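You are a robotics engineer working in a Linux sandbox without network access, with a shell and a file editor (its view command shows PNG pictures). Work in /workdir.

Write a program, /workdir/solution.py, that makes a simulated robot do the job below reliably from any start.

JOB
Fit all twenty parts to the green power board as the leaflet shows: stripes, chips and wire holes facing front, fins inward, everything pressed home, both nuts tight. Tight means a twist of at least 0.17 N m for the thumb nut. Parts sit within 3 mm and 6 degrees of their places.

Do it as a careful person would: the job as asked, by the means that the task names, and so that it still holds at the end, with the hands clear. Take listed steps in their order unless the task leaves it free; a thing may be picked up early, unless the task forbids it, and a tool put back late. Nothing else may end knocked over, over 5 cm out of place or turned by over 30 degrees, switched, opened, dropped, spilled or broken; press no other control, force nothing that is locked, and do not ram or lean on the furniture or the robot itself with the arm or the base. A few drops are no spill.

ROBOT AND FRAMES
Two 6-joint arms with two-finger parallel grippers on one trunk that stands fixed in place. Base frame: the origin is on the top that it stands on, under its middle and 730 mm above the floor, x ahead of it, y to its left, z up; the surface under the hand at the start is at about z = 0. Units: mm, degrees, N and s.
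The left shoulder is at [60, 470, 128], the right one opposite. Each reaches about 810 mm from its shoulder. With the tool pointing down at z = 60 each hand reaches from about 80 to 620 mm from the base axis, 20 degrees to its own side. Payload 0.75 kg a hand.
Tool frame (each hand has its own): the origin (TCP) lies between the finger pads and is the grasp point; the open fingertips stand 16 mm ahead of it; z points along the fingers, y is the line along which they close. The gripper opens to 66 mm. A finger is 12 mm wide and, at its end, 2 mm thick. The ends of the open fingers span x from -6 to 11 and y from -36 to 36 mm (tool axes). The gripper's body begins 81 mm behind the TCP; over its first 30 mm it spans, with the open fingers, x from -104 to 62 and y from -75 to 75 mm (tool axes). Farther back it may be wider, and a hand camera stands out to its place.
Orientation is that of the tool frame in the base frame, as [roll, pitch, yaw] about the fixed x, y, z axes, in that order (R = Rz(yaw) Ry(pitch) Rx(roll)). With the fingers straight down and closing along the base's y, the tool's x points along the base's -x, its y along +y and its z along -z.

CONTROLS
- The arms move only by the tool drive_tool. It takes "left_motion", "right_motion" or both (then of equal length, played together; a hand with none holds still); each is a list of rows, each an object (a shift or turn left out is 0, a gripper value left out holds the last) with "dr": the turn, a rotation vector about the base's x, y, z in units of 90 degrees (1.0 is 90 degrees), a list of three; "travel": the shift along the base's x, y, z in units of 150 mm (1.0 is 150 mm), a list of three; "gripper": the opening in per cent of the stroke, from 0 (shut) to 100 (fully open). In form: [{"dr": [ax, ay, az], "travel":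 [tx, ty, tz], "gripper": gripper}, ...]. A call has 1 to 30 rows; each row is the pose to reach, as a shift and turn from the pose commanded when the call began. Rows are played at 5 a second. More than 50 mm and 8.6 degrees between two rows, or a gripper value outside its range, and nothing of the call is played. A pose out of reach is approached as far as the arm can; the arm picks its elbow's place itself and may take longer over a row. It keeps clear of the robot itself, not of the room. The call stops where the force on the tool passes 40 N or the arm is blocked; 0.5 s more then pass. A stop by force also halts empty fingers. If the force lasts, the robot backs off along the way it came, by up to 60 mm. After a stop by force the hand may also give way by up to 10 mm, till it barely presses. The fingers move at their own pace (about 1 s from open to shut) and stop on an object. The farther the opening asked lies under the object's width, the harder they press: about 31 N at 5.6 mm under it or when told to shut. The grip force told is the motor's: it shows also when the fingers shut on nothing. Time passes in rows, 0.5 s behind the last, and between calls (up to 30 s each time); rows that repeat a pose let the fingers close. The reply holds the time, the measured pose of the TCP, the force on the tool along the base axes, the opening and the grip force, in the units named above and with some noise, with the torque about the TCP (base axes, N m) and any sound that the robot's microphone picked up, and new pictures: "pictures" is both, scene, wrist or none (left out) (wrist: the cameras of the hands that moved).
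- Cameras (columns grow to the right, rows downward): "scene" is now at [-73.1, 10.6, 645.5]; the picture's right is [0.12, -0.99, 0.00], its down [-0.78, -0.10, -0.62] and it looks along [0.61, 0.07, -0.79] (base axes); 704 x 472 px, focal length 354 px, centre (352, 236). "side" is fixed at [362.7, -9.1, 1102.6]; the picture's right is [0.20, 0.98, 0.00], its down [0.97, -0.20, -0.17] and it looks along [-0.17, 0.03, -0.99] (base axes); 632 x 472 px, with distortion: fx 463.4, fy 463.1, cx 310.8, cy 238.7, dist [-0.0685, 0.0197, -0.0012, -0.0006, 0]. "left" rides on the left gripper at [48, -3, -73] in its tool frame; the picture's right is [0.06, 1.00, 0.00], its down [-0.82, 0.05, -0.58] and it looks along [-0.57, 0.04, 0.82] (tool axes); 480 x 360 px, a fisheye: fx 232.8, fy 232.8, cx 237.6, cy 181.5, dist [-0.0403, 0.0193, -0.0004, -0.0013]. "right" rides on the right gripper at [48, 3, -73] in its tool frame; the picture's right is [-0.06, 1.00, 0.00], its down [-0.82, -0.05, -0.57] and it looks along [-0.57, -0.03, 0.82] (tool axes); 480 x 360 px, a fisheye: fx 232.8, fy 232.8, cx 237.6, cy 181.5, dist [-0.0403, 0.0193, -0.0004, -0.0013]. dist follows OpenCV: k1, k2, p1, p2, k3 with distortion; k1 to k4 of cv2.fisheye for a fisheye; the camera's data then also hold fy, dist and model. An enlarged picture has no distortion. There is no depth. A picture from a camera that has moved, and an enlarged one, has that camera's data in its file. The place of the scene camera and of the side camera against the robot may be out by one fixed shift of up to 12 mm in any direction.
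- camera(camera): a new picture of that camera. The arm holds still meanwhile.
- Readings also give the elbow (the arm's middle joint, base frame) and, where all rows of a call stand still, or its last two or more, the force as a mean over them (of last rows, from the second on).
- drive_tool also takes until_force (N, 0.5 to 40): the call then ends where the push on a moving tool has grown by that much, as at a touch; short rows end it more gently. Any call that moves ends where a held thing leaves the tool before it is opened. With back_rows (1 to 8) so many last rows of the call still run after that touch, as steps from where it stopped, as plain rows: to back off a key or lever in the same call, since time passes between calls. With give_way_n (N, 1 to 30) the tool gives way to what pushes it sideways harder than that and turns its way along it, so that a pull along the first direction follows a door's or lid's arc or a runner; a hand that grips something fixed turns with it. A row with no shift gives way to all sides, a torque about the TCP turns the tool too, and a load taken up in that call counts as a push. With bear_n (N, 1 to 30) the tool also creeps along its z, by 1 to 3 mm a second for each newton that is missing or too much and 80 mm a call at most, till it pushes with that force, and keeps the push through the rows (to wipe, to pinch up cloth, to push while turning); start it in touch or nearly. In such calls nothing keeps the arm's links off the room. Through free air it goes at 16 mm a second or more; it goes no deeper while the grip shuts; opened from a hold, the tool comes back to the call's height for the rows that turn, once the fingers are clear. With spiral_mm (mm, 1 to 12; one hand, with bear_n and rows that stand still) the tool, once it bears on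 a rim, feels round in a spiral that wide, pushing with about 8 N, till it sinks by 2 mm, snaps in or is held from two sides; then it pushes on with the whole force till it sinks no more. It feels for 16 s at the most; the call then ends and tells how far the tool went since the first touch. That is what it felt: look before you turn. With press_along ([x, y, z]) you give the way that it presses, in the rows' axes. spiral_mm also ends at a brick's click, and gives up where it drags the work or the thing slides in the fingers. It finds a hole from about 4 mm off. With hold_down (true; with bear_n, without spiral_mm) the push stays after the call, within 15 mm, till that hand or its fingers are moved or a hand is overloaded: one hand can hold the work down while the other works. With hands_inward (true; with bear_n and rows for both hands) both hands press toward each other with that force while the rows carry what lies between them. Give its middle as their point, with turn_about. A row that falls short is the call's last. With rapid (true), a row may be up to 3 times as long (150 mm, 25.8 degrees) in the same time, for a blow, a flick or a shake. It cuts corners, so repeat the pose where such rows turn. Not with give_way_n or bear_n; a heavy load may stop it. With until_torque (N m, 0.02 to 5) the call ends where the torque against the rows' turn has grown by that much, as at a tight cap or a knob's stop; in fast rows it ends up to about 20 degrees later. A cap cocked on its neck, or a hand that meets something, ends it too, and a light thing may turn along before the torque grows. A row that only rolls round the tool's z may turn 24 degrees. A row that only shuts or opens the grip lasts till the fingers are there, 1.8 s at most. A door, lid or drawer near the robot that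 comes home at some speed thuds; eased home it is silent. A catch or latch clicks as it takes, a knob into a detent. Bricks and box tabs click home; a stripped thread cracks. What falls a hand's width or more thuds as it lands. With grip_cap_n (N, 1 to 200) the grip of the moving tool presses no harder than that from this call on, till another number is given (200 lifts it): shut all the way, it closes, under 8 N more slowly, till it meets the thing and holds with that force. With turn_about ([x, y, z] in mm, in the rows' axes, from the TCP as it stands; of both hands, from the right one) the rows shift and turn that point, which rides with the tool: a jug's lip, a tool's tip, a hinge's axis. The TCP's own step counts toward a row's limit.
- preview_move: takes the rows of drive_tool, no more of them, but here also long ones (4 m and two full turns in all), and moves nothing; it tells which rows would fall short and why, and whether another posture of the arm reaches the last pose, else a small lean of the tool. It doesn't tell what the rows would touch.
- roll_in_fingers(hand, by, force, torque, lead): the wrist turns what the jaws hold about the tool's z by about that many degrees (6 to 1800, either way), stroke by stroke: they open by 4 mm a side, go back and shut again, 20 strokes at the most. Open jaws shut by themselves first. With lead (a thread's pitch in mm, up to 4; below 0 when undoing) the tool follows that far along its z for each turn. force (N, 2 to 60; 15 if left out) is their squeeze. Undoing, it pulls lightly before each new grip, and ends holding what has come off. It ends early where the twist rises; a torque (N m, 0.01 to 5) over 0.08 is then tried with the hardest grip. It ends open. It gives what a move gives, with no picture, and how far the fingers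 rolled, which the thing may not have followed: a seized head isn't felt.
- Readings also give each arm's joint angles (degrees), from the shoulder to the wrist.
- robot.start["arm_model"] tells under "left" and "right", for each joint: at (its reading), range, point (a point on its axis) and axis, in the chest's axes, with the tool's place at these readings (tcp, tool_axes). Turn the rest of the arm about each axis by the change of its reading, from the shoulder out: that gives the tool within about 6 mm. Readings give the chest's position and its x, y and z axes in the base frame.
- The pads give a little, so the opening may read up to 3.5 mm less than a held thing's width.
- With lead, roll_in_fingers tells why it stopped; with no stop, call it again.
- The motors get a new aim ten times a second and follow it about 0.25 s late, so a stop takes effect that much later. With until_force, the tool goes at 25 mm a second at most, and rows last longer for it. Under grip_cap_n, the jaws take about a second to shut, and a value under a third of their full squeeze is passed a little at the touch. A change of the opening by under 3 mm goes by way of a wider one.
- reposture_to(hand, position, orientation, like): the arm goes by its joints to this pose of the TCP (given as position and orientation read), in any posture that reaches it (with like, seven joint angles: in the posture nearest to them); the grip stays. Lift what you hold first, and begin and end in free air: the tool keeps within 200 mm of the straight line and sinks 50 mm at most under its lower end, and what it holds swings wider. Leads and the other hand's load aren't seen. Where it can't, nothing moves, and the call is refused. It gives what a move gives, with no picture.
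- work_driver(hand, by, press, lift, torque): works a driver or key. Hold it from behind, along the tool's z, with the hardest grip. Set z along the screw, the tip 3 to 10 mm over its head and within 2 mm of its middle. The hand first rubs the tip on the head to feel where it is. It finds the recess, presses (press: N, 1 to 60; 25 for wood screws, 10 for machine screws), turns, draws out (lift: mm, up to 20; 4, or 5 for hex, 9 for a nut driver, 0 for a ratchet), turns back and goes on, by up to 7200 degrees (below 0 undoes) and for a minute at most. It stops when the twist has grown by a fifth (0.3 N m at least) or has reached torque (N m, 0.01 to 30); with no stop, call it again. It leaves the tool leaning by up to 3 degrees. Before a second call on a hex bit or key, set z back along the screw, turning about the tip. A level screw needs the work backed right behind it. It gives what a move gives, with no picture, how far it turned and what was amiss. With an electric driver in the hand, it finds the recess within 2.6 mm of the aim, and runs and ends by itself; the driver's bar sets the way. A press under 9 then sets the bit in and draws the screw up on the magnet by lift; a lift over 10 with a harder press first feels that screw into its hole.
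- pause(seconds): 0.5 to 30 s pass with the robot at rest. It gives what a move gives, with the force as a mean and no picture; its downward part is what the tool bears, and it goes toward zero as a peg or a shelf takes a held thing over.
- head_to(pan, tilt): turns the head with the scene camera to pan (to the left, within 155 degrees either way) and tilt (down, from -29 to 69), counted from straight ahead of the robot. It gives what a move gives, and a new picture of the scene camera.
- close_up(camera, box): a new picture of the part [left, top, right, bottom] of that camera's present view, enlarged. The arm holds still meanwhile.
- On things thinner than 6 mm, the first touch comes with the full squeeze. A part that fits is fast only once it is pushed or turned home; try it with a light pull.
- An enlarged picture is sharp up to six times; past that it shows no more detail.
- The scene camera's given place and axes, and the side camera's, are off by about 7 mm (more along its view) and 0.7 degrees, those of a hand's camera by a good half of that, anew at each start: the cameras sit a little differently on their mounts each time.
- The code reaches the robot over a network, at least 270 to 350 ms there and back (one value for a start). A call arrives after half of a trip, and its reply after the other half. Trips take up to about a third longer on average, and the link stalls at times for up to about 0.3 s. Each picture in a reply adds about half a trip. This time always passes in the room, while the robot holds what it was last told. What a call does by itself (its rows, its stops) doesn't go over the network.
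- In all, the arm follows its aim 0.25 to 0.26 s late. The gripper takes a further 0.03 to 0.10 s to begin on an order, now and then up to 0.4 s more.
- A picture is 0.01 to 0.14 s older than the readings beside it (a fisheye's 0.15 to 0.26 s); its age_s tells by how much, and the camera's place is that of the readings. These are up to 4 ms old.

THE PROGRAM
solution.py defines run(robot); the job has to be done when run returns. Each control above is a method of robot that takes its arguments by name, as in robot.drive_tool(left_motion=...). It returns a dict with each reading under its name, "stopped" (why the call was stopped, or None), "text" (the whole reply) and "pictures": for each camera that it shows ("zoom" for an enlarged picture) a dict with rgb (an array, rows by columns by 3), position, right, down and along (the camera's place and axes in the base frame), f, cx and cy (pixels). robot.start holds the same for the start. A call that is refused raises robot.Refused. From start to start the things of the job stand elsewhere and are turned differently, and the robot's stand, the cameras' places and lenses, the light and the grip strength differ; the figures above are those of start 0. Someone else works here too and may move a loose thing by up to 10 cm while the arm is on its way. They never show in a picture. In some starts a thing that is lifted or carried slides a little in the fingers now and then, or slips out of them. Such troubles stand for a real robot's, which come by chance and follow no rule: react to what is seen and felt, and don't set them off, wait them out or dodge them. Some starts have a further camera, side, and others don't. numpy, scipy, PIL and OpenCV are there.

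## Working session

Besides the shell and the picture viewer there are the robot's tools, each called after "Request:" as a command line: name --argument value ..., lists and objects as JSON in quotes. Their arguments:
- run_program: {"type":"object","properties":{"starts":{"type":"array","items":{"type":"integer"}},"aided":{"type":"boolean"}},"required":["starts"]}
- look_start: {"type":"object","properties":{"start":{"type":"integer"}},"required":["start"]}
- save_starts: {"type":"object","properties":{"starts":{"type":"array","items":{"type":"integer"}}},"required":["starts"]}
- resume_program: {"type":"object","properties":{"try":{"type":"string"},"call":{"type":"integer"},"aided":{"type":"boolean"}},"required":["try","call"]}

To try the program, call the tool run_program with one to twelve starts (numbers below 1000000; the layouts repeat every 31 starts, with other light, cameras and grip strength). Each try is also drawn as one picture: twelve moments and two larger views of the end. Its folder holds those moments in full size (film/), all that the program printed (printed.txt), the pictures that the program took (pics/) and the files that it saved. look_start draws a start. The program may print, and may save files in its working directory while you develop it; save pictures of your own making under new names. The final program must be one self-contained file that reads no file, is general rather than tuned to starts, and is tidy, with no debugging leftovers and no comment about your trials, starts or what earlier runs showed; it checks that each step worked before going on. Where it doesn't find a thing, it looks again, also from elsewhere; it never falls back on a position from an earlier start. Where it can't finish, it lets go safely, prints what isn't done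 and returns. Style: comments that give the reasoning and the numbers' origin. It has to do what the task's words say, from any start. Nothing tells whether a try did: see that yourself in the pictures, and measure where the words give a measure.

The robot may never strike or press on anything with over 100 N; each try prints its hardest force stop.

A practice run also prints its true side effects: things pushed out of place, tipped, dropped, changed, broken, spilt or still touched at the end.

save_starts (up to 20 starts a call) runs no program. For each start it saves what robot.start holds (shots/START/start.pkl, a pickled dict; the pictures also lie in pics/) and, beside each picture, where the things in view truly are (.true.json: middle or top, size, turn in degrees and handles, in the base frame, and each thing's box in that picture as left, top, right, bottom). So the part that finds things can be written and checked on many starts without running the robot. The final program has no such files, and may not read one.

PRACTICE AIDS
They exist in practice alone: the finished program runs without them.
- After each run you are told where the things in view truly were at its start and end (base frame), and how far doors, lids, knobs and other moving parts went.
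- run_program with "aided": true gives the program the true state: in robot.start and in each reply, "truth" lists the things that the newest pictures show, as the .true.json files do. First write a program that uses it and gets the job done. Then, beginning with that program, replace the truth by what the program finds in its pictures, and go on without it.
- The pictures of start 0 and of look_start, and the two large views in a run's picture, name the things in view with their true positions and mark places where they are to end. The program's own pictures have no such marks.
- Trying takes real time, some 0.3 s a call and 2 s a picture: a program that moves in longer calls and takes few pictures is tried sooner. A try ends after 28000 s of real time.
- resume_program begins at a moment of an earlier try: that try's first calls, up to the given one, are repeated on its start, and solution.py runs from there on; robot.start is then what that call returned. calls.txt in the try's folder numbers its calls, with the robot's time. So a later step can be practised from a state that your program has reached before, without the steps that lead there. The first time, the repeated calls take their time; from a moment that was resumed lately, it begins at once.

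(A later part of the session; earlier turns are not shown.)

```bash
cd /workdir && grep -v '#DBG' src/d_arm.py
```

```text
# ------------------------------------------------------------------------------------------------
# One arm. Its readings lie up to 25 mm and 7 degrees from the truth, but steadily so: the hand's
# camera measures the difference. It is kept as nine numbers: an error of each joint's angle, and
# a shift of the whole arm, since the head's camera, which gives the world frame, sits out of place.
# ------------------------------------------------------------------------------------------------

JOINTS = [0, 1, 3, 4, 5, 6]                    # the third of the seven readings never moves
DOWN = pose(yaw=180, roll=180)                 # fingers down, closing along y, camera in front
TIPS = pose(2.5, 0, 16)                        # the middle between the fingertips, in the tool frame
FULL_OPENING = 66.0
WIDE = (80, 10, 400, 330)                      # the part of a hand's picture that looks past the fingers
# Friction stops each joint this far short of its aim (the shoulder's share grows with the reach),
# and the arm's weight pulls the joints off their aims by about the second set of angles.
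PLAY, PLAY_PER_MM = np.array([0.1, 0.3, 0.4, 0.2, 0.25, 0.2]), np.array([0, 0.0015, 0, 0, 0, 0])
USUAL_SAG, SAG_SPREAD = np.array([0, 0.7, 0.55, -0.1, -0.2, 0]), np.array([0.5, 1, 1, 0.5, 0.5, 0.5])
# The joints' springs in N mm per square degree, so that force x (mm per degree) / this is degrees.
STIFFNESS = np.array([13.0, 80.0, 70.0, 10.0, 11.0, 3.2])


class Trouble(Exception):
    """A step didn't work."""


class Mistaken(Trouble):
    """A part lies otherwise than was thought, and now it is known how."""


class Unreachable(Trouble):
    """A pose lies out of the arm's reach."""


class Missing(Trouble):
    """A part was looked for everywhere in vain."""


SETBACKS = (Trouble, ValueError, IndexError)          # the last two arise where a picture gives nothing to work on


class Link:
    """The robot, with its newest readings."""

    def __init__(self, robot):
        self.robot, self.reading = robot, robot.start
        self.heard = ''           # sounds since this was last emptied

    def call(self, name, **arguments):
        try:
            reply = getattr(self.robot, name)(**arguments)
        except self.robot.Refused as refusal:
            raise Trouble(f'the robot refused: {refusal}') from refusal
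        if 'left_position' in reply:
            self.reading = reply
        self.heard += str(reply.get('heard', ''))
        return reply

    def close_up(self, camera, pixels, size, least):
        """An enlarged picture that holds the pixels, at least `least` wide."""
        middle = (pixels.min(0) + pixels.max(0)) / 2
        half = np.minimum(np.maximum(np.ptp(pixels, axis=0), least), size) / 2
        middle = np.clip(middle, half, size - half)
        frame = [int(round(v)) for v in np.r_[middle - half, middle + half]]
        return self.call('close_up', camera=camera, box=frame)['pictures']['zoom']


@functools.lru_cache(maxsize=64)
def fingers(opening):
    return Shape(finger_pair(opening))


@functools.lru_cache(maxsize=64)
def hand(opening):
    return Shape(finger_pair(opening) + gripper_body())


@functools.lru_cache(maxsize=64)
def hand_skin(opening):
    wedges, knuckles, shanks = (finger_pair(opening)[k::3] for k in range(3))
    return np.vstack([skin(wedges, 10), skin(knuckles, 1), skin(shanks, 3), skin(gripper_body(), 6)])


def blend(samples, q):
    """A smooth blend of (joint angles, value) samples that passes through the last one."""
    seen, values = (np.array(v) for v in zip(*samples[-60:]))

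    def likeness(a, b, width):
        return np.exp(-0.5 * (((a[:, None] - b) / (width * np.array([1, 1, 1, 1, 1, 2]))) ** 2).sum(2))

    weights = np.linalg.solve(4 + likeness(seen, seen, 45) + 0.1 * np.eye(len(seen)), values)
    here, last = (4 + likeness(np.array([q, seen[-1]]), seen, 45)) @ weights
    return here + (values[-1] - last) * likeness(q[None], seen[-1:], 25)[0, 0]


class Arm:
    def __init__(self, link, side):
        self.link, self.side = link, side
        start = link.reading
        model, chest = start['arm_model'][side], np.array(start['chest position'])
        self.rest, self.limits = np.array(model['at'])[JOINTS], np.array(model['range'])[JOINTS]
        self.points, self.axes = np.array(model['point'])[JOINTS] + chest, np.array(model['axis'])[JOINTS]
        self.axes /= norm(self.axes, axis=1)[:, None]
        self.sense = np.sign(self.axes[0, 2])    # the left arm's rolling joints count the other way
        self.ready = pose(270, -270 * self.sense, 230) @ DOWN        # in free air, on the way to everything
        self.rest_tool = pose(*(np.array(model['tcp']) + chest))
        self.rest_tool[:3, :3] = Rotation.from_matrix(np.array(model['tool_axes']).T).as_matrix()
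        self.lens = {k: v for k, v in start['pictures'][side].items() if k != 'rgb'}
        self.lens_size = np.array(start['pictures'][side]['rgb'].shape[1::-1])
        self.mount = inv(self.read()) @ camera_pose(self.lens)
        self.fixes = []           # (joint angles as read, error) of each look
        self.sag, self.sags = USUAL_SAG, []      # as it is now, and (joint angles, sag) at earlier stops
        self.command = self.read()               # the pose that the rows have come to
        self.adrift = True        # whether that is unsure, as it is after a stop
        self.held = None          # (shape, pose in the tool frame) of what the fingers hold
        self.parked = self.meets = False         # whether it is out of the way, or at the other hand

    # Kinematics

    def forward(self, q, jacobian=False):
        T, axes, points = np.eye(4), [], []
        for axis, point, angle in zip(self.axes, self.points, q - self.rest):
            axes.append(T[:3, :3] @ axis)
            points.append(apply(T, point))
            turn = step(np.r_[point, axis * angle])
            turn[:3, 3] -= turn[:3, :3] @ point
            T = T @ turn
        T = T @ self.rest_tool
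        if jacobian:
            return T, np.r_[np.radians(np.cross(axes, T[:3, 3] - points)).T, np.transpose(axes)]
        return T

    def posture(self, T):
        """Rough joint angles for a pose, if there are any. The last three axes meet in the wrist."""
        wrist = apply(T @ inv(self.rest_tool), self.points[4]) - self.points[1]
        upper, fore, span = norm(self.points[2] - self.points[1]), norm(self.points[4] - self.points[2]), norm(wrist)
        if not 100 < span < upper + fore - 1:
            return None
        heading, slope = np.degrees([np.arctan2(wrist[1], wrist[0]), np.arccos(wrist[2] / span)])
        # The elbow sits 11 degrees ahead of the line that the shoulder's angle is counted to.
        shoulder = slope - np.degrees(np.arccos((upper ** 2 + span ** 2 - fore ** 2) / (2 * upper * span))) - 11
        forearm = slope + np.degrees(np.arccos((fore ** 2 + span ** 2 - upper ** 2) / (2 * fore * span)))
        z = (inv(pose(yaw=heading, pitch=forearm)) @ T)[:3, :3]
        twist, bend, roll = np.degrees([np.arctan2(z[1, 2], z[0, 2]), np.arctan2(norm(z[:2, 2]), z[2, 2]),
                                        np.arctan2(z[2, 1], -z[2, 0])])
        return np.array([self.sense * heading, shoulder, forearm - shoulder, self.sense * twist, bend, self.sense * roll])

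    def solve(self, T, q=None):
        """Joint angles for a pose, from a guess or in the usual posture; None if there are none."""
        q = self.posture(T) if q is None else q
        for _ in range(0 if q is None else 40):
            now, jacobian = self.forward(q, True)
            miss = np.r_[T[:3, 3] - now[:3, 3], unstep(T @ inv(now))[3:]]
            if norm(miss) < 1e-3:
                return np.r_[q[:5], wrap(q[5])]
            change = np.linalg.lstsq(jacobian, miss, rcond=None)[0]
            q = q + change * min(1, 15 / np.abs(change).max())
        return None

    def get(self, name):
        return np.array(self.link.reading[f'{self.side}_{name}'])

    def read(self):
        return pose(*self.get('position'), *self.get('orientation')[::-1])

    def joints(self):
        q = self.get('joint angles')[JOINTS]
        exact = self.solve(self.read(), q)
        return q if exact is None else exact

    def error(self, q):
        return blend(self.fixes, q) if self.fixes else np.zeros(9)

    def least_error(self, q, T):
        """The least error that puts the tool at T for the readings q; 4 mm of shift count as much as a degree."""
        error, scale = np.zeros(9), np.r_[np.ones(6), 4, 4, 4]
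        for _ in range(6):
            now, jacobian = self.forward(q + error[:6], True)
            jacobian = np.c_[jacobian, np.eye(6, 3)]
            miss = np.r_[T[:3, 3] - now[:3, 3] - error[6:], unstep(T @ inv(now))[3:]]
            error = scale * (np.linalg.pinv(jacobian * scale) @ (miss + jacobian @ error))
        return error

    def tool(self):
        """Where the tool truly is, as far as is known."""
        q = self.joints()
        error = self.error(q)
        return pose(*error[6:]) @ self.forward(q + error[:6])

    def aim(self, T):
        """The joint readings at which the tool truly has the pose T; None if it's out of reach."""
        q = true = None
        for _ in range(3):          # the error depends a little on the answer
            error = self.error(q) if q is not None else self.fixes[-1][1] if self.fixes else np.zeros(9)
            true = self.solve(pose(*-error[6:]) @ T, true)
            if true is None:
                return None
            q = true - error[:6]
        inside = (q > self.limits[:, 0] + 2) & (q < self.limits[:, 1] - 2)
        return q if inside.all() else None

    def outward(self, T):
        """The level direction from the shoulder to a pose, and the distance."""
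        way = np.r_[T[:2, 3] - self.points[0, :2], 0]
        return way / norm(way), norm(way)

    def within_reach(self, T):
        """A pose in free air, drawn towards the shoulder as far as it has to be."""
        drawn = (pose(*-by * self.outward(T)[0]) @ T for by in (0, 10, 20, 35, 60, 100))
        return next((T for T in drawn if (q := self.aim(T)) is not None and q[2] > 24), T)

    # Moves

    def rows(self, path):
        return [{'travel': ((T[:3, 3] - self.command[:3, 3]) / 150).tolist(),
                 'dr': (unstep(T @ inv(self.command))[3:] / 90).tolist()} for T in path]

    def drive(self, path, opening=None, **options):
        """Commands a list of poses, five a second."""
        for first in range(0, len(path), 25):
            rows = self.rows(path[first:first + 25])
            if opening is not None:
                rows[0]['gripper'] = float(np.clip(100 * opening / FULL_OPENING, 0, 100))
            reply = self.link.call('drive_tool', **{self.side + '_motion': rows}, **options)
            self.command = path[first + len(rows) - 1]
            # A stop leaves the arm slack where it is; a search that ran out leaves it pulling sideways.
            if reply['stopped'] or 'spiral_mm' in options or any('out of reach' in key for key in reply):
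                self.command, self.adrift = self.forward(self.joints() - self.sag), True
                if not reply['stopped']:
                    self.regain_command()
                break
        self.check_hold()
        return reply

    def check_hold(self):
        if self.held and self.get('opening') < 0.3:
            self.held = None
            raise Trouble('it slipped out of the fingers')

    def by_joints(self, q):
        """Goes by the joints. Rows only tell changes; this move, to a pose given in full, makes the command known."""
        T = self.forward(q - self.sag)
        turn = Rotation.from_matrix(T[:3, :3]).as_euler('xyz', degrees=True)
        reply = self.link.call('reposture_to', hand=self.side, position=T[:3, 3].tolist(), orientation=turn.tolist(),
                               like=np.insert(q, 2, 0).tolist())
        self.command, self.adrift = T, False
        if reply['stopped']:
            self.command, self.adrift = self.forward(self.joints() - self.sag), True
        return reply

    def regain_command(self):
        with contextlib.suppress(Trouble):
            self.by_joints(self.joints())

    def swing(self, T):
        """Goes to a true pose through free air, for moves that turn the hand a long way."""
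        self.sag, self.parked = USUAL_SAG, False
        try:
            reply = self.by_joints(self.needed(T))
        except Trouble:               # the robot finds its way more easily from there
            self.by_joints(self.needed(self.ready))
            reply = self.by_joints(self.needed(T))
        self.check_hold()
        if reply['stopped']:
            raise Trouble('the hand met something')

    def commanded(self):
        q = self.solve(self.command, self.joints())
        return self.joints() if q is None else q

    def between(self, q0, q1, share):
        """A pose on the straight way. The hand turns as its joints would, so the wrist can't wind past its stop."""
        T = self.forward(q0 + share * (q1 - q0))
        T[:3, 3] = (1 - share) * self.forward(q0)[:3, 3] + share * self.forward(q1)[:3, 3]
        return T

    def line(self, q0, q1, pace):
        """Rows from q0 to q1 that start and end gently, at most `pace` mm and 8 degrees apart."""
        marks = [self.between(q0, q1, s) for s in np.linspace(0, 1, 9)]
        angle = 8 * max(norm(unstep(b @ inv(a))[3:]) for a, b in zip(marks, marks[1:]))
        count = int(np.ceil(1.3 * max(norm(marks[-1][:3, 3] - marks[0][:3, 3]) / pace, angle / 8, 0.1)))
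        return [self.between(q0, q1, 0.5 * t + 0.5 * t * t * (3 - 2 * t)) for t in np.arange(1, count + 1) / count]

    def needed(self, T):
        q = self.aim(T)
        if q is None:
            raise Unreachable('out of reach')
        return q

    def clears_itself(self, T):
        """Whether the hand can come down on T without meeting the arm's own base or the mast."""
        outward, reach = self.outward(T)
        if reach > 280 and norm(T[:2, 3]) > 210:
            return True
        # The command may lie some millimetres lower and nearer than the pose that it brings about.
        joints = [self.aim(pose(*(shift - 5 * outward)) @ T) for shift in ((0, 0, 105), (0, 0, 50), (0, 0, -6))]
        if any(q is None for q in joints):
            return False
        path = self.line(self.commanded(), joints[0], 45)[::4] + [self.forward(q) for q in joints]
        reply = self.link.call('preview_move', **{self.side + '_motion': self.rows(path)})
        return not any('fall short' in key for key in reply)

    def lead(self, q, change):
        """What a command needs beyond the angles q for the joints to go on the way of `change`."""
        reach = self.outward(self.forward(q))[1]
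        return np.clip(change / 0.1, -1, 1) * (PLAY + PLAY_PER_MM * reach) - self.sag

    def move(self, T, opening=None, pace=45.0, free=True):
        """Goes straight to the true pose T.

        The first row takes up the joints' play, so that all of them set off together. A short move
        through `free` air shows how far the sag was misjudged.
        """
        self.parked = False
        if free and self.adrift:
            self.regain_command()
        q0, q1 = self.joints(), self.needed(T)
        early, late = self.solve(self.between(q0, q1, 0.05), q0), self.solve(self.between(q0, q1, 0.95), q1)
        if early is None or late is None:
            raise Unreachable('out of reach')
        start = q0 + self.lead(q0, 20 * (early - q0))
        far = np.abs(q1 - q0)[:3].max() > 15
        if far:
            self.sags.append((q0, self.sag))
            weights = [np.exp(-0.5 * (norm((q - q1)[1:3]) / 15) ** 2) for q, _ in self.sags]
            self.sag = np.average([USUAL_SAG] + [sag for _, sag in self.sags], 0, [0.1] + weights)
        path = self.line(self.commanded(), start, 45) + self.line(start, q1 + self.lead(q1, 20 * (q1 - late)), pace)
        reply = self.drive(path + path[-1:] * int(far), opening)
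        if free and reply['stopped']:
            raise Trouble('the hand met something')
        if free and not far:
            self.sag = self.sag + 0.5 * np.minimum(np.abs(q1 - q0) / 0.1, 1) * np.clip(self.joints() - q1, -0.6, 0.6)
            self.sag = np.clip(self.sag, USUAL_SAG - SAG_SPREAD, USUAL_SAG + SAG_SPREAD)

    def miss(self, T, point):
        return apply(self.tool(), point) - apply(T, point)

    def home_in(self, T, point, aside, height=2.0, tries=3):
        """Moves to T until a point in the tool frame is that near its goal. Gives what is still missing."""
        for _ in range(tries):
            self.move(T, pace=12)
            miss = self.miss(T, point)
            if norm(miss[:2]) < aside and abs(miss[2]) < height:
                break
        return miss

    def press(self, T, force, point):
        """Bears down, at a point in the tool frame, on what holds the tool at the true pose T.

        Each joint is bent by just what that force asks of it, so that nothing is pushed sideways.
        """
        q = self.needed(T)
        tool, jacobian = self.forward(q, True)
        lever = apply(tool, point) - tool[:3, 3]
        sinking = -(jacobian[2] + np.radians(np.cross(jacobian[3:].T, lever)[:, 2]))
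        downward = np.linalg.solve(jacobian, [0, 0, -3, 0, 0, 0])
        path = self.line(self.commanded(), q + self.lead(q, downward) + force * sinking / STIFFNESS, 5)
        return self.drive(path + path[-1:] * 2)

    def slacken(self, opening=None):
        """Takes the command back to where the arm is."""
        path = self.line(self.commanded(), self.joints() - self.sag, 8)
        return self.drive(path + path[-1:] * (1 if opening is None else 2), opening)

    def rolled(self):
        """How far the last joint stands from its middle, counted like `roll`."""
        return self.sense * self.joints()[5]

    def roll(self, angle, pace=20.0, **options):
        """Turns the last joint alone, clockwise from above for a positive angle."""
        turns = np.linspace(0, angle, int(np.ceil(abs(angle) / pace)) + 1)[1:]
        return self.drive([self.command @ pose(yaw=a) for a in turns], **options)

    def grip(self, opening):
        return self.drive([self.command], float(min(opening, FULL_OPENING)))

    # Looks

    def view(self, points=None):
        """A picture of the hand's camera: a wide one, or an enlarged one of points in the tool frame."""
        if points is None:
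            pixels = np.reshape(WIDE, (2, 2))
        else:
            p = apply(inv(self.mount), points)
            radius = np.hypot(p[:, 0], p[:, 1])[:, None] + 1e-9
            pixels = self.lens['f'] * p[:, :2] / radius * np.arctan2(radius, p[:, 2:]) + (self.lens['cx'], self.lens['cy'])
            pixels = np.clip(np.vstack([pixels - 12, pixels + 12]), WIDE[:2], WIDE[2:])
        picture = self.link.close_up(self.side, pixels, self.lens_size, 80)
        tool = self.tool()
        return View(picture, tool @ self.mount, self.carried(tool)[:1])

    def carried(self, tool):
        """The fingers and what they hold, for the tool at a given pose."""
        things = [(fingers(round(float(self.get('opening')))), tool)]
        return things + ([(self.held[0], tool @ self.held[1])] if self.held else [])

    def measure_mount(self):
        """The camera sits some millimetres off its stated place; the fingertips show by how much.

        A look at another opening has to bear the result out.
        """
        for count, opening in enumerate((40, 26, 48, 32)):
            self.grip(opening)
            view = self.view(apply(TIPS, [(x, y, z) for x in (-15, 15) for y in (-40, 40) for z in (0, -30)]))
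            view.T = self.mount
            tips = Shape(finger_pair(float(self.get('opening'))))
            fit = Fit(view, [(tips, np.eye(4))], [], self.mount, [4, 4, 5, 0.15, 0.15, 0.3])
            if fit.quality > 0.6:
                agrees = count and norm(fit.step[:3]) < 1.5
                self.mount = self.mount @ step(-fit.step / 2) if agrees else inv(fit.move) @ self.mount
                if agrees:
                    return
        raise Trouble('the fingers are not seen')

    def take_bearings(self, things, pivot):
        """Looks at things whose poses are known and learns where the tool is. Gives the picture."""
        view, q = self.view(), self.joints()
        cover = self.carried(view.T @ inv(self.mount))
        near = self.fixes and np.abs(q - self.fixes[-1][0]).max() < 15
        doubts = [[1.5, 1.5, 2, 0.7, 0.7, 0.7]] if near else []
        fit, move = None, np.eye(4)
        for doubt in doubts + ([[4, 4, 4, 1.5, 1.5, 1.5]] if self.fixes else []):
            fit = Fit(view, things, cover, pivot, doubt)
            if fit.quality > 0.65:
                break
        if not fit or fit.quality <= 0.65:
            for _, rough in find(view, things, pivot, 45, range(-9, 10, 3), 1.8, cover=cover)[:3]:
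                other = Fit(view, [(shape, rough @ T) for shape, T in things], cover, rough @ pivot, [3, 3, 9, 3, 3, 2.5])
                if not fit or other.quality > fit.quality:
                    fit, move = other, rough
                if fit.quality > 0.65:
                    break
        if fit.quality < 0.5 or fit.count < 60:
            return None
        # Once both supports have been seen, a great jump means that one has been shifted, or mistaken.
        if len(self.fixes) > 1 and norm(unstep(inv(pivot) @ fit.move @ move @ pivot)[:3]) > 22:
            return None
        view.T = inv(fit.move @ move) @ view.T
        self.fixes.append((q, self.least_error(q, view.T @ inv(self.mount))))
        return view
```

Request:
run_program --starts '[24,25,26,27,28,29,30,105,106,107,108,109]' --aided false

```text
start 24: the program ran to its end; ended at 1459 s after 906 calls; force stops 1, the hardest at 40 N; side effects: none; picture: runs/048_start24/film.png
truly, at the start (base frame, mm): transistor heat sink middle [321.0, 424.0, 32.0], turned -92.0 degrees; transistor heat sink middle [317.0, 293.0, 32.0], turned -92.0 degrees; cooling fan middle [386.0, 286.0, 39.0], turned -2.0 degrees; clamp bar middle [389.0, 407.0, 19.0], turned -92.0 degrees; film capacitor middle [261.0, 455.0, 24.0], turned -92.0 degrees; film capacitor middle [259.0, 386.0, 24.0], turned -92.0 degrees; large transformer middle [400.0, -234.0, 33.0], turned -85.0 degrees; small transformer middle [334.0, -361.0, 24.0], turned -85.0 degrees; ring choke middle [409.0, -321.0, 31.0], turned 5.0 degrees; relay middle [268.0, -364.0, 22.0], turned -85.0 degrees; thumb nut middle [257.0, 322.0, 22.0], turned -92.0 degrees; thumb nut middle [255.0, 262.0, 22.0], turned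 -92.0 degrees; striped capacitor middle [200.0, 458.0, 34.0], turned -92.0 degrees; striped capacitor middle [198.0, 394.0, 34.0], turned -2.0 degrees; striped capacitor middle [196.0, 331.0, 34.0], turned 88.0 degrees; striped capacitor middle [194.0, 267.0, 34.0], turned -92.0 degrees
truly, at the end (base frame, mm): transistor heat sink middle [386.0, 80.0, 40.0], turned -90.0 degrees; transistor heat sink middle [333.0, 80.0, 40.0], turned 90.0 degrees; cooling fan middle [361.0, 144.0, 47.0], turned 90.0 degrees; clamp bar middle [359.0, 81.0, 68.0], turned -90.0 degrees; film capacitor middle [288.0, 120.0, 32.0], turned -90.0 degrees; film capacitor middle [288.0, 62.0, 32.0], turned -90.0 degrees; large transformer middle [372.0, -16.0, 41.0], turned -90.0 degrees; small transformer middle [298.0, 4.0, 32.0], turned -90.0 degrees; ring choke middle [384.0, -89.0, 39.0], turned 90.0 degrees; relay middle [338.0, -89.0, 30.0], turned -90.0 degrees; thumb nut middle [360.0, 110.0, 81.0], turned -142.0 degrees; thumb nut middle [360.0, 50.0, 81.0], turned -149.0 degrees; striped capacitor middle [240.0, 135.0, 42.0], turned -90.0 degrees; striped capacitor middle [240.0, 93.0, 42.0], turned -90.0 degrees; striped capacitor middle [239.0, 51.0, 42.0], turned -90.0 degrees; striped capacitor middle [241.0, 9.0, 42.0], turned -90.0 degrees
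All twenty parts are fitted.

start 25: the program ran to its end; ended at 1359 s after 776 calls; force stops 0; side effects: none; picture: runs/048_start25/film.png
truly, at the start (base frame, mm): transistor heat sink middle [377.0, 469.0, 32.0], turned -92.0 degrees; transistor heat sink middle [372.0, 338.0, 32.0], turned -92.0 degrees; cooling fan middle [441.0, 330.0, 39.0], turned -2.0 degrees; clamp bar middle [445.0, 451.0, 19.0], turned -92.0 degrees; film capacitor middle [317.0, 500.0, 24.0], turned -92.0 degrees; film capacitor middle [315.0, 431.0, 24.0], turned -92.0 degrees; large transformer middle [286.0, -201.0, 33.0], turned -56.0 degrees; small transformer middle [288.0, -345.0, 24.0], turned -56.0 degrees; ring choke middle [335.0, -274.0, 31.0], turned 34.0 degrees; relay middle [232.0, -379.0, 22.0], turned -56.0 degrees; thumb nut middle [312.0, 367.0, 22.0], turned -92.0 degrees; thumb nut middle [310.0, 307.0, 22.0], turned -92.0 degrees; striped capacitor middle [256.0, 504.0, 34.0], turned -92.0 degrees; striped capacitor middle [254.0, 440.0, 34.0], turned -2.0 degrees; striped capacitor middle [251.0, 377.0, 34.0], turned 88.0 degrees; striped capacitor middle [249.0, 313.0, 34.0], turned -92.0 degrees
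truly, at the end (base frame, mm): transistor heat sink middle [436.0, 130.0, 40.0], turned -90.0 degrees; transistor heat sink middle [383.0, 130.0, 40.0], turned 90.0 degrees; cooling fan middle [409.0, 195.0, 47.0], turned 91.0 degrees; clamp bar middle [411.0, 131.0, 68.0], turned 90.0 degrees; film capacitor middle [338.0, 170.0, 32.0], turned -90.0 degrees; film capacitor middle [338.0, 112.0, 32.0], turned -90.0 degrees; large transformer middle [422.0, 34.0, 41.0], turned -90.0 degrees; small transformer middle [348.0, 54.0, 32.0], turned -90.0 degrees; ring choke middle [434.0, -39.0, 39.0], turned 90.0 degrees; relay middle [388.0, -39.0, 30.0], turned -90.0 degrees; thumb nut middle [410.0, 160.0, 81.0], turned -168.0 degrees; thumb nut middle [410.0, 100.0, 81.0], turned -130.0 degrees; striped capacitor middle [291.0, 185.0, 42.0], turned -90.0 degrees; striped capacitor middle [290.0, 143.0, 42.0], turned -90.0 degrees; striped capacitor middle [290.0, 101.0, 42.0], turned -90.0 degrees; striped capacitor middle [290.0, 59.0, 42.0], turned -90.0 degrees
All twenty parts are fitted.

start 26: the program ran to its end; ended at 1260 s after 785 calls; force stops 0; side effects: none; picture: runs/048_start26/film.png
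truly, at the start (base frame, mm): transistor heat sink middle [323.0, 434.0, 32.0], turned -86.0 degrees; transistor heat sink middle [332.0, 303.0, 32.0], turned -86.0 degrees; cooling fan middle [402.0, 303.0, 39.0], turned 4.0 degrees; clamp bar middle [393.0, 423.0, 19.0], turned -86.0 degrees; film capacitor middle [260.0, 458.0, 24.0], turned -86.0 degrees; film capacitor middle [265.0, 389.0, 24.0], turned -86.0 degrees; large transformer middle [376.0, -249.0, 33.0], turned -79.0 degrees; small transformer middle [323.0, -382.0, 24.0], turned -79.0 degrees; ring choke middle [393.0, -335.0, 31.0], turned 11.0 degrees; relay middle [258.0, -392.0, 22.0], turned -79.0 degrees; thumb nut middle [270.0, 325.0, 22.0], turned -86.0 degrees; thumb nut middle [274.0, 265.0, 22.0], turned -86.0 degrees; striped capacitor middle [199.0, 455.0, 34.0], turned -86.0 degrees; striped capacitor middle [204.0, 391.0, 34.0], turned 4.0 degrees; striped capacitor middle [208.0, 328.0, 34.0], turned 94.0 degrees; striped capacitor middle [213.0, 264.0, 34.0], turned -86.0 degrees
truly, at the end (base frame, mm): transistor heat sink middle [437.0, 80.0, 40.0], turned -90.0 degrees; transistor heat sink middle [383.0, 80.0, 40.0], turned 90.0 degrees; cooling fan middle [410.0, 145.0, 47.0], turned 90.0 degrees; clamp bar middle [410.0, 80.0, 68.0], turned -90.0 degrees; film capacitor middle [338.0, 120.0, 32.0], turned -90.0 degrees; film capacitor middle [338.0, 62.0, 32.0], turned -90.0 degrees; large transformer middle [422.0, -16.0, 41.0], turned -90.0 degrees; small transformer middle [348.0, 4.0, 32.0], turned -90.0 degrees; ring choke middle [434.0, -89.0, 39.0], turned 90.0 degrees; relay middle [388.0, -89.0, 30.0], turned -90.0 degrees; thumb nut middle [410.0, 110.0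, 81.0], turned -93.0 degrees; thumb nut middle [410.0, 50.0, 81.0], turned -108.0 degrees; striped capacitor middle [290.0, 135.0, 42.0], turned -90.0 degrees; striped capacitor middle [290.0, 93.0, 42.0], turned -90.0 degrees; striped capacitor middle [290.0, 51.0, 42.0], turned -90.0 degrees; striped capacitor middle [290.0, 9.0, 42.0], turned -90.0 degrees
All twenty parts are fitted.

start 27: the program ran to its end; ended at 1341 s after 803 calls; force stops 0; side effects: none; picture: runs/048_start27/film.png
truly, at the start (base frame, mm): transistor heat sink middle [311.0, 430.0, 32.0], turned -93.0 degrees; transistor heat sink middle [304.0, 299.0, 32.0], turned -93.0 degrees; cooling fan middle [373.0, 290.0, 39.0], turned -3.0 degrees; clamp bar middle [379.0, 411.0, 19.0], turned -93.0 degrees; film capacitor middle [252.0, 462.0, 24.0], turned -93.0 degrees; film capacitor middle [248.0, 393.0, 24.0], turned -93.0 degrees; large transformer middle [346.0, -281.0, 33.0], turned -79.0 degrees; small transformer middle [292.0, -414.0, 24.0], turned -79.0 degrees; ring choke middle [362.0, -367.0, 31.0], turned 11.0 degrees; relay middle [226.0, -423.0, 22.0], turned -79.0 degrees; thumb nut middle [245.0, 329.0, 22.0], turned -93.0 degrees; thumb nut middle [242.0, 269.0, 22.0], turned -93.0 degrees; striped capacitor middle [191.0, 467.0, 34.0], turned -93.0 degrees; striped capacitor middle [188.0, 403.0, 34.0], turned -3.0 degrees; striped capacitor middle [184.0, 340.0, 34.0], turned 87.0 degrees; striped capacitor middle [181.0, 276.0, 34.0], turned -93.0 degrees
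truly, at the end (base frame, mm): transistor heat sink middle [386.0, 80.0, 40.0], turned -90.0 degrees; transistor heat sink middle [334.0, 80.0, 40.0], turned 90.0 degrees; cooling fan middle [360.0, 144.0, 47.0], turned 90.0 degrees; clamp bar middle [361.0, 79.0, 68.0], turned -90.0 degrees; film capacitor middle [288.0, 120.0, 32.0], turned -90.0 degrees; film capacitor middle [288.0, 62.0, 32.0], turned -90.0 degrees; large transformer middle [372.0, -16.0, 41.0], turned -90.0 degrees; small transformer middle [298.0, 4.0, 32.0], turned -90.0 degrees; ring choke middle [384.0, -89.0, 39.0], turned 90.0 degrees; relay middle [338.0, -89.0, 30.0], turned -91.0 degrees; thumb nut middle [360.0, 110.0, 81.0], turned -123.0 degrees; thumb nut middle [360.0, 50.0, 81.0], turned -87.0 degrees; striped capacitor middle [240.0, 135.0, 42.0], turned -90.0 degrees; striped capacitor middle [240.0, 93.0, 42.0], turned -90.0 degrees; striped capacitor middle [240.0, 51.0, 42.0], turned -90.0 degrees; striped capacitor middle [240.0, 9.0, 42.0], turned -90.0 degrees
All twenty parts are fitted.

start 28: the program ran to its end; ended at 1372 s after 794 calls; force stops 0; side effects: none; picture: runs/048_start28/film.png
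truly, at the start (base frame, mm): transistor heat sink middle [326.0, 444.0, 32.0], turned -85.0 degrees; transistor heat sink middle [337.0, 313.0, 32.0], turned -85.0 degrees; cooling fan middle [406.0, 314.0, 39.0], turned 5.0 degrees; clamp bar middle [396.0, 434.0, 19.0], turned -85.0 degrees; film capacitor middle [263.0, 468.0, 24.0], turned -85.0 degrees; film capacitor middle [269.0, 399.0, 24.0], turned -85.0 degrees; large transformer middle [414.0, -222.0, 33.0], turned -90.0 degrees; small transformer middle [336.0, -342.0, 24.0], turned -90.0 degrees; ring choke middle [414.0, -310.0, 31.0], turned 0.0 degrees; relay middle [270.0, -339.0, 22.0], turned -90.0 degrees; thumb nut middle [274.0, 335.0, 22.0], turned -85.0 degrees; thumb nut middle [279.0, 275.0, 22.0], turned -85.0 degrees; striped capacitor middle [202.0, 464.0, 34.0], turned -85.0 degrees; striped capacitor middle [207.0, 400.0, 34.0], turned 5.0 degrees; striped capacitor middle [213.0, 337.0, 34.0], turned 95.0 degrees; striped capacitor middle [218.0, 273.0, 34.0], turned -85.0 degrees
truly, at the end (base frame, mm): transistor heat sink middle [436.0, 130.0, 40.0], turned -90.0 degrees; transistor heat sink middle [384.0, 130.0, 40.0], turned 90.0 degrees; cooling fan middle [409.0, 194.0, 47.0], turned 90.0 degrees; clamp bar middle [411.0, 129.0, 68.0], turned -90.0 degrees; film capacitor middle [338.0, 170.0, 32.0], turned -90.0 degrees; film capacitor middle [338.0, 112.0, 32.0], turned -90.0 degrees; large transformer middle [422.0, 34.0, 41.0], turned -90.0 degrees; small transformer middle [348.0, 54.0, 32.0], turned -90.0 degrees; ring choke middle [434.0, -39.0, 39.0], turned 90.0 degrees; relay middle [388.0, -39.0, 30.0], turned -90.0 degrees; thumb nut middle [410.0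, 160.0, 81.0], turned -149.0 degrees; thumb nut middle [410.0, 100.0, 81.0], turned -128.0 degrees; striped capacitor middle [290.0, 185.0, 42.0], turned -90.0 degrees; striped capacitor middle [290.0, 143.0, 42.0], turned -90.0 degrees; striped capacitor middle [290.0, 101.0, 42.0], turned -90.0 degrees; striped capacitor middle [290.0, 59.0, 42.0], turned -90.0 degrees
All twenty parts are fitted.

start 29: the program ran to its end; ended at 1353 s after 766 calls; force stops 0; side effects: none; picture: runs/048_start29/film.png
truly, at the start (base frame, mm): transistor heat sink middle [350.0, 412.0, 32.0], turned -83.0 degrees; transistor heat sink middle [365.0, 282.0, 32.0], turned -83.0 degrees; cooling fan middle [435.0, 285.0, 39.0], turned 7.0 degrees; clamp bar middle [420.0, 405.0, 19.0], turned -83.0 degrees; film capacitor middle [286.0, 434.0, 24.0], turned -83.0 degrees; film capacitor middle [294.0, 365.0, 24.0], turned -83.0 degrees; large transformer middle [445.0, -308.0, 33.0], turned -103.0 degrees; small transformer middle [342.0, -408.0, 24.0], turned -103.0 degrees; ring choke middle [425.0, -394.0, 31.0], turned -13.0 degrees; relay middle [278.0, -390.0, 22.0], turned -103.0 degrees; thumb nut middle [302.0, 301.0, 22.0], turned -83.0 degrees; thumb nut middle [309.0, 242.0, 22.0], turned -83.0 degrees; striped capacitor middle [225.0, 427.0, 34.0], turned -83.0 degrees; striped capacitor middle [233.0, 364.0, 34.0], turned 7.0 degrees; striped capacitor middle [240.0, 301.0, 34.0], turned 97.0 degrees; striped capacitor middle [248.0, 238.0, 34.0], turned -83.0 degrees
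truly, at the end (base frame, mm): transistor heat sink middle [436.0, 80.0, 40.0], turned -90.0 degrees; transistor heat sink middle [383.0, 81.0, 40.0], turned 90.0 degrees; cooling fan middle [411.0, 145.0, 47.0], turned 90.0 degrees; clamp bar middle [410.0, 79.0, 68.0], turned -90.0 degrees; film capacitor middle [338.0, 120.0, 32.0], turned -90.0 degrees; film capacitor middle [338.0, 62.0, 32.0], turned -90.0 degrees; large transformer middle [422.0, -16.0, 41.0], turned -90.0 degrees; small transformer middle [348.0, 4.0, 32.0], turned -91.0 degrees; ring choke middle [434.0, -89.0, 39.0], turned 90.0 degrees; relay middle [388.0, -89.0, 30.0], turned -90.0 degrees; thumb nut middle [410.0, 110.0, 81.0], turned -112.0 degrees; thumb nut middle [410.0, 50.0, 81.0], turned -89.0 degrees; striped capacitor middle [290.0, 135.0, 42.0], turned -90.0 degrees; striped capacitor middle [290.0, 93.0, 42.0], turned -90.0 degrees; striped capacitor middle [291.0, 51.0, 42.0], turned -90.0 degrees; striped capacitor middle [290.0, 9.0, 42.0], turned -90.0 degrees
All twenty parts are fitted.

start 30: the program ran to its end; ended at 1312 s after 745 calls; force stops 0; side effects: none; picture: runs/048_start30/film.png
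truly, at the start (base frame, mm): transistor heat sink middle [344.0, 454.0, 32.0], turned -91.0 degrees; transistor heat sink middle [342.0, 323.0, 32.0], turned -91.0 degrees; cooling fan middle [411.0, 317.0, 39.0], turned -1.0 degrees; clamp bar middle [413.0, 438.0, 19.0], turned -91.0 degrees; film capacitor middle [284.0, 484.0, 24.0], turned -91.0 degrees; film capacitor middle [283.0, 415.0, 24.0], turned -91.0 degrees; large transformer middle [326.0, -233.0, 33.0], turned -111.0 degrees; small transformer middle [210.0, -317.0, 24.0], turned -111.0 degrees; ring choke middle [294.0, -315.0, 31.0], turned -21.0 degrees; relay middle [149.0, -290.0, 22.0], turned -111.0 degrees; thumb nut middle [282.0, 350.0, 22.0], turned -91.0 degrees; thumb nut middle [281.0, 290.0, 22.0], turned -91.0 degrees; striped capacitor middle [223.0, 486.0, 34.0], turned -91.0 degrees; striped capacitor middle [222.0, 422.0, 34.0], turned -1.0 degrees; striped capacitor middle [221.0, 358.0, 34.0], turned 89.0 degrees; striped capacitor middle [220.0, 295.0, 34.0], turned -91.0 degrees
truly, at the end (base frame, mm): transistor heat sink middle [437.0, 130.0, 40.0], turned -90.0 degrees; transistor heat sink middle [383.0, 130.0, 40.0], turned 90.0 degrees; cooling fan middle [409.0, 194.0, 47.0], turned 90.0 degrees; clamp bar middle [410.0, 130.0, 68.0], turned -90.0 degrees; film capacitor middle [338.0, 170.0, 32.0], turned -90.0 degrees; film capacitor middle [338.0, 112.0, 32.0], turned -90.0 degrees; large transformer middle [422.0, 34.0, 41.0], turned -90.0 degrees; small transformer middle [348.0, 54.0, 32.0], turned -90.0 degrees; ring choke middle [434.0, -39.0, 39.0], turned 91.0 degrees; relay middle [388.0, -39.0, 30.0], turned -90.0 degrees; thumb nut middle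 [410.0, 160.0, 81.0], turned -158.0 degrees; thumb nut middle [410.0, 100.0, 81.0], turned -146.0 degrees; striped capacitor middle [290.0, 185.0, 42.0], turned -90.0 degrees; striped capacitor middle [291.0, 143.0, 42.0], turned -90.0 degrees; striped capacitor middle [291.0, 101.0, 42.0], turned -90.0 degrees; striped capacitor middle [290.0, 59.0, 42.0], turned -90.0 degrees
All twenty parts are fitted.

start 105: the program ran to its end; ended at 1283 s after 774 calls; force stops 0; side effects: none; picture: runs/048_start105/film.png
truly, at the start (base frame, mm): transistor heat sink middle [325.0, 446.0, 32.0], turned -86.0 degrees; transistor heat sink middle [333.0, 315.0, 32.0], turned -86.0 degrees; cooling fan middle [403.0, 314.0, 39.0], turned 4.0 degrees; clamp bar middle [395.0, 435.0, 19.0], turned -86.0 degrees; film capacitor middle [262.0, 471.0, 24.0], turned -86.0 degrees; film capacitor middle [267.0, 402.0, 24.0], turned -86.0 degrees; large transformer middle [439.0, -227.0, 33.0], turned -78.0 degrees; small transformer middle [388.0, -361.0, 24.0], turned -78.0 degrees; ring choke middle [457.0, -313.0, 31.0], turned 12.0 degrees; relay middle [322.0, -371.0, 22.0], turned -78.0 degrees; thumb nut middle [271.0, 337.0, 22.0], turned -86.0 degrees; thumb nut middle [275.0, 278.0, 22.0], turned -86.0 degrees; striped capacitor middle [201.0, 467.0, 34.0], turned -86.0 degrees; striped capacitor middle [205.0, 404.0, 34.0], turned 4.0 degrees; striped capacitor middle [210.0, 340.0, 34.0], turned 94.0 degrees; striped capacitor middle [214.0, 277.0, 34.0], turned -86.0 degrees
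truly, at the end (base frame, mm): transistor heat sink middle [437.0, 130.0, 40.0], turned -90.0 degrees; transistor heat sink middle [384.0, 130.0, 40.0], turned 90.0 degrees; cooling fan middle [411.0, 195.0, 47.0], turned 90.0 degrees; clamp bar middle [410.0, 130.0, 68.0], turned -90.0 degrees; film capacitor middle [338.0, 170.0, 32.0], turned -90.0 degrees; film capacitor middle [338.0, 112.0, 32.0], turned -90.0 degrees; large transformer middle [422.0, 34.0, 41.0], turned -90.0 degrees; small transformer middle [348.0, 54.0, 32.0], turned -90.0 degrees; ring choke middle [434.0, -39.0, 39.0], turned 90.0 degrees; relay middle [388.0, -39.0, 30.0], turned -90.0 degrees; thumb nut middle [410.0, 160.0, 81.0], turned -98.0 degrees; thumb nut middle [410.0, 100.0, 81.0], turned -133.0 degrees; striped capacitor middle [291.0, 185.0, 42.0], turned -90.0 degrees; striped capacitor middle [290.0, 143.0, 42.0], turned -90.0 degrees; striped capacitor middle [290.0, 101.0, 42.0], turned -90.0 degrees; striped capacitor middle [290.0, 59.0, 42.0], turned -90.0 degrees
All twenty parts are fitted.

start 106: the program ran to its end; ended at 1401 s after 791 calls; force stops 0; side effects: none; picture: runs/048_start106/film.png
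truly, at the start (base frame, mm): transistor heat sink middle [384.0, 437.0, 32.0], turned -90.0 degrees; transistor heat sink middle [384.0, 306.0, 32.0], turned -90.0 degrees; cooling fan middle [453.0, 301.0, 39.0], turned 0.0 degrees; clamp bar middle [453.0, 422.0, 19.0], turned -90.0 degrees; film capacitor middle [323.0, 466.0, 24.0], turned -90.0 degrees; film capacitor middle [323.0, 397.0, 24.0], turned -90.0 degrees; large transformer middle [397.0, -251.0, 33.0], turned -79.0 degrees; small transformer middle [344.0, -385.0, 24.0], turned -79.0 degrees; ring choke middle [414.0, -338.0, 31.0], turned 11.0 degrees; relay middle [279.0, -394.0, 22.0], turned -79.0 degrees; thumb nut middle [323.0, 332.0, 22.0], turned -90.0 degrees; thumb nut middle [324.0, 272.0, 22.0], turned -90.0 degrees; striped capacitor middle [262.0, 466.0, 34.0], turned -90.0 degrees; striped capacitor middle [262.0, 403.0, 34.0], turned 0.0 degrees; striped capacitor middle [262.0, 339.0, 34.0], turned 90.0 degrees; striped capacitor middle [262.0, 275.0, 34.0], turned -90.0 degrees
truly, at the end (base frame, mm): transistor heat sink middle [386.0, 80.0, 40.0], turned -90.0 degrees; transistor heat sink middle [334.0, 80.0, 40.0], turned 90.0 degrees; cooling fan middle [359.0, 145.0, 47.0], turned 90.0 degrees; clamp bar middle [360.0, 80.0, 68.0], turned -90.0 degrees; film capacitor middle [288.0, 120.0, 32.0], turned -90.0 degrees; film capacitor middle [288.0, 62.0, 32.0], turned -90.0 degrees; large transformer middle [372.0, -16.0, 41.0], turned -90.0 degrees; small transformer middle [298.0, 4.0, 32.0], turned -90.0 degrees; ring choke middle [384.0, -89.0, 39.0], turned 90.0 degrees; relay middle [338.0, -89.0, 30.0], turned -90.0 degrees; thumb nut middle [360.0, 110.0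, 81.0], turned -116.0 degrees; thumb nut middle [360.0, 50.0, 81.0], turned -102.0 degrees; striped capacitor middle [241.0, 135.0, 42.0], turned -90.0 degrees; striped capacitor middle [240.0, 94.0, 42.0], turned -90.0 degrees; striped capacitor middle [240.0, 51.0, 42.0], turned -90.0 degrees; striped capacitor middle [240.0, 9.0, 42.0], turned -90.0 degrees
All twenty parts are fitted.

start 107: the program ran to its end; ended at 1335 s after 766 calls; force stops 0; side effects: none; picture: runs/048_start107/film.png
truly, at the start (base frame, mm): transistor heat sink middle [344.0, 413.0, 32.0], turned -82.0 degrees; transistor heat sink middle [363.0, 284.0, 32.0], turned -82.0 degrees; cooling fan middle [432.0, 288.0, 39.0], turned 8.0 degrees; clamp bar middle [415.0, 408.0, 19.0], turned -82.0 degrees; film capacitor middle [280.0, 433.0, 24.0], turned -82.0 degrees; film capacitor middle [290.0, 365.0, 24.0], turned -82.0 degrees; large transformer middle [374.0, -276.0, 33.0], turned -83.0 degrees; small transformer middle [312.0, -405.0, 24.0], turned -83.0 degrees; ring choke middle [385.0, -363.0, 31.0], turned 7.0 degrees; relay middle [246.0, -409.0, 22.0], turned -83.0 degrees; thumb nut middle [299.0, 301.0, 22.0], turned -82.0 degrees; thumb nut middle [308.0, 242.0, 22.0], turned -82.0 degrees; striped capacitor middle [219.0, 425.0, 34.0], turned -82.0 degrees; striped capacitor middle [228.0, 362.0, 34.0], turned 8.0 degrees; striped capacitor middle [238.0, 299.0, 34.0], turned 98.0 degrees; striped capacitor middle [247.0, 236.0, 34.0], turned -82.0 degrees
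truly, at the end (base frame, mm): transistor heat sink middle [436.0, 80.0, 40.0], turned -90.0 degrees; transistor heat sink middle [383.0, 80.0, 40.0], turned 90.0 degrees; cooling fan middle [411.0, 146.0, 47.0], turned 90.0 degrees; clamp bar middle [410.0, 80.0, 68.0], turned -90.0 degrees; film capacitor middle [338.0, 121.0, 32.0], turned -90.0 degrees; film capacitor middle [338.0, 62.0, 32.0], turned -90.0 degrees; large transformer middle [422.0, -16.0, 41.0], turned -91.0 degrees; small transformer middle [348.0, 5.0, 32.0], turned -90.0 degrees; ring choke middle [434.0, -89.0, 39.0], turned 90.0 degrees; relay middle [388.0, -88.0, 30.0], turned -90.0 degrees; thumb nut middle [410.0, 110.0, 81.0], turned -143.0 degrees; thumb nut middle [410.0, 50.0, 81.0], turned -97.0 degrees; striped capacitor middle [291.0, 135.0, 42.0], turned -90.0 degrees; striped capacitor middle [290.0, 93.0, 42.0], turned -90.0 degrees; striped capacitor middle [290.0, 51.0, 42.0], turned -90.0 degrees; striped capacitor middle [291.0, 9.0, 42.0], turned -90.0 degrees
All twenty parts are fitted.

start 108: the program ran to its end; ended at 1352 s after 758 calls; force stops 0; side effects: none; picture: runs/048_start108/film.png
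truly, at the start (base frame, mm): transistor heat sink middle [338.0, 453.0, 32.0], turned -91.0 degrees; transistor heat sink middle [336.0, 322.0, 32.0], turned -91.0 degrees; cooling fan middle [405.0, 316.0, 39.0], turned -1.0 degrees; clamp bar middle [407.0, 437.0, 19.0], turned -91.0 degrees; film capacitor middle [278.0, 483.0, 24.0], turned -91.0 degrees; film capacitor middle [277.0, 414.0, 24.0], turned -91.0 degrees; large transformer middle [375.0, -220.0, 33.0], turned -91.0 degrees; small transformer middle [295.0, -339.0, 24.0], turned -91.0 degrees; ring choke middle [374.0, -308.0, 31.0], turned -1.0 degrees; relay middle [229.0, -334.0, 22.0], turned -91.0 degrees; thumb nut middle [276.0, 350.0, 22.0], turned -91.0 degrees; thumb nut middle [275.0, 290.0, 22.0], turned -91.0 degrees; striped capacitor middle [217.0, 485.0, 34.0], turned -91.0 degrees; striped capacitor middle [216.0, 421.0, 34.0], turned -1.0 degrees; striped capacitor middle [215.0, 358.0, 34.0], turned 89.0 degrees; striped capacitor middle [214.0, 294.0, 34.0], turned -91.0 degrees
truly, at the end (base frame, mm): transistor heat sink middle [436.0, 130.0, 40.0], turned -91.0 degrees; transistor heat sink middle [383.0, 129.0, 40.0], turned 90.0 degrees; cooling fan middle [410.0, 195.0, 47.0], turned 90.0 degrees; clamp bar middle [411.0, 129.0, 68.0], turned -90.0 degrees; film capacitor middle [338.0, 170.0, 32.0], turned -90.0 degrees; film capacitor middle [338.0, 112.0, 32.0], turned -90.0 degrees; large transformer middle [422.0, 34.0, 41.0], turned -90.0 degrees; small transformer middle [348.0, 54.0, 32.0], turned -90.0 degrees; ring choke middle [434.0, -39.0, 39.0], turned 90.0 degrees; relay middle [388.0, -39.0, 30.0], turned -90.0 degrees; thumb nut middle [410.0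, 160.0, 81.0], turned -141.0 degrees; thumb nut middle [410.0, 100.0, 81.0], turned -129.0 degrees; striped capacitor middle [291.0, 185.0, 42.0], turned -90.0 degrees; striped capacitor middle [290.0, 143.0, 42.0], turned -90.0 degrees; striped capacitor middle [290.0, 101.0, 42.0], turned -90.0 degrees; striped capacitor middle [291.0, 59.0, 42.0], turned -90.0 degrees
All twenty parts are fitted.

start 109: the program ran to its end; ended at 1634 s after 946 calls; force stops 2, the hardest at 41 N; side effects: none; picture: runs/048_start109/film.png
truly, at the start (base frame, mm): transistor heat sink middle [313.0, 416.0, 32.0], turned -74.0 degrees; transistor heat sink middle [350.0, 290.0, 32.0], turned -74.0 degrees; cooling fan middle [418.0, 304.0, 39.0], turned 16.0 degrees; clamp bar middle [384.0, 420.0, 19.0], turned -74.0 degrees; film capacitor middle [246.0, 427.0, 24.0], turned -74.0 degrees; film capacitor middle [266.0, 360.0, 24.0], turned -74.0 degrees; large transformer middle [348.0, -252.0, 33.0], turned -83.0 degrees; small transformer middle [285.0, -381.0, 24.0], turned -83.0 degrees; ring choke middle [358.0, -339.0, 31.0], turned 7.0 degrees; relay middle [219.0, -385.0, 22.0], turned -83.0 degrees; thumb nut middle [284.0, 298.0, 22.0], turned -74.0 degrees; thumb nut middle [301.0, 241.0, 22.0], turned -74.0 degrees; striped capacitor middle [187.0, 410.0, 34.0], turned -74.0 degrees; striped capacitor middle [205.0, 349.0, 34.0], turned 16.0 degrees; striped capacitor middle [223.0, 288.0, 34.0], turned 106.0 degrees; striped capacitor middle [241.0, 227.0, 34.0], turned -74.0 degrees
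truly, at the end (base frame, mm): transistor heat sink middle [437.0, 80.0, 40.0], turned -90.0 degrees; transistor heat sink middle [384.0, 80.0, 40.0], turned 90.0 degrees; cooling fan middle [409.0, 145.0, 47.0], turned 90.0 degrees; clamp bar middle [410.0, 79.0, 68.0], turned -90.0 degrees; film capacitor middle [338.0, 120.0, 32.0], turned -90.0 degrees; film capacitor middle [338.0, 62.0, 32.0], turned -90.0 degrees; large transformer middle [422.0, -16.0, 41.0], turned -90.0 degrees; small transformer middle [348.0, 4.0, 32.0], turned -90.0 degrees; ring choke middle [434.0, -89.0, 39.0], turned 90.0 degrees; relay middle [388.0, -89.0, 30.0], turned -90.0 degrees; thumb nut middle [410.0, 110.0, 81.0], turned -132.0 degrees; thumb nut middle [410.0, 50.0, 81.0], turned -150.0 degrees; striped capacitor middle [290.0, 135.0, 42.0], turned -90.0 degrees; striped capacitor middle [290.0, 93.0, 42.0], turned -90.0 degrees; striped capacitor middle [291.0, 51.0, 42.0], turned -90.0 degrees; striped capacitor middle [291.0, 8.0, 43.0], turned -90.0 degrees
All twenty parts are fitted.
```

```bash
cd /workdir && ls runs/048_start24 runs/048_start24/film && tail -12 runs/048_start24/calls.txt | cut -c1-200 && ls runs/048_start24/pics | tail -6; for s in 24 109; do echo == $s; grep -n -i -E "stop|force " runs/048_start$s/calls.txt | head -10 | cut -c1-260; done
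```

```text
runs/048_start24:
calls.txt
film
film.png
pics
printed.txt
solution.py

runs/048_start24/film:
00_0s.png
01_45s.png
02_86s.png
03_144s.png
04_232s.png
05_331s.png
06_513s.png
07_673s.png
08_837s.png
09_1032s.png
10_1208s.png
11_1459s.png
895 1440.6 s close_up
896 1442.0 s drive_tool
897 1443.5 s drive_tool
898 1444.9 s drive_tool
899 1446.9 s drive_tool
900 1448.7 s drive_tool
901 1449.9 s drive_tool
902 1452.1 s drive_tool
903 1452.4 s close_up
904 1454.3 s drive_tool
905 1458.1 s drive_tool
906 1458.4 s close_up
957_zoom.json
957_zoom.png
965_zoom.json
965_zoom.png
968_zoom.json
968_zoom.png
== 24
== 109
```

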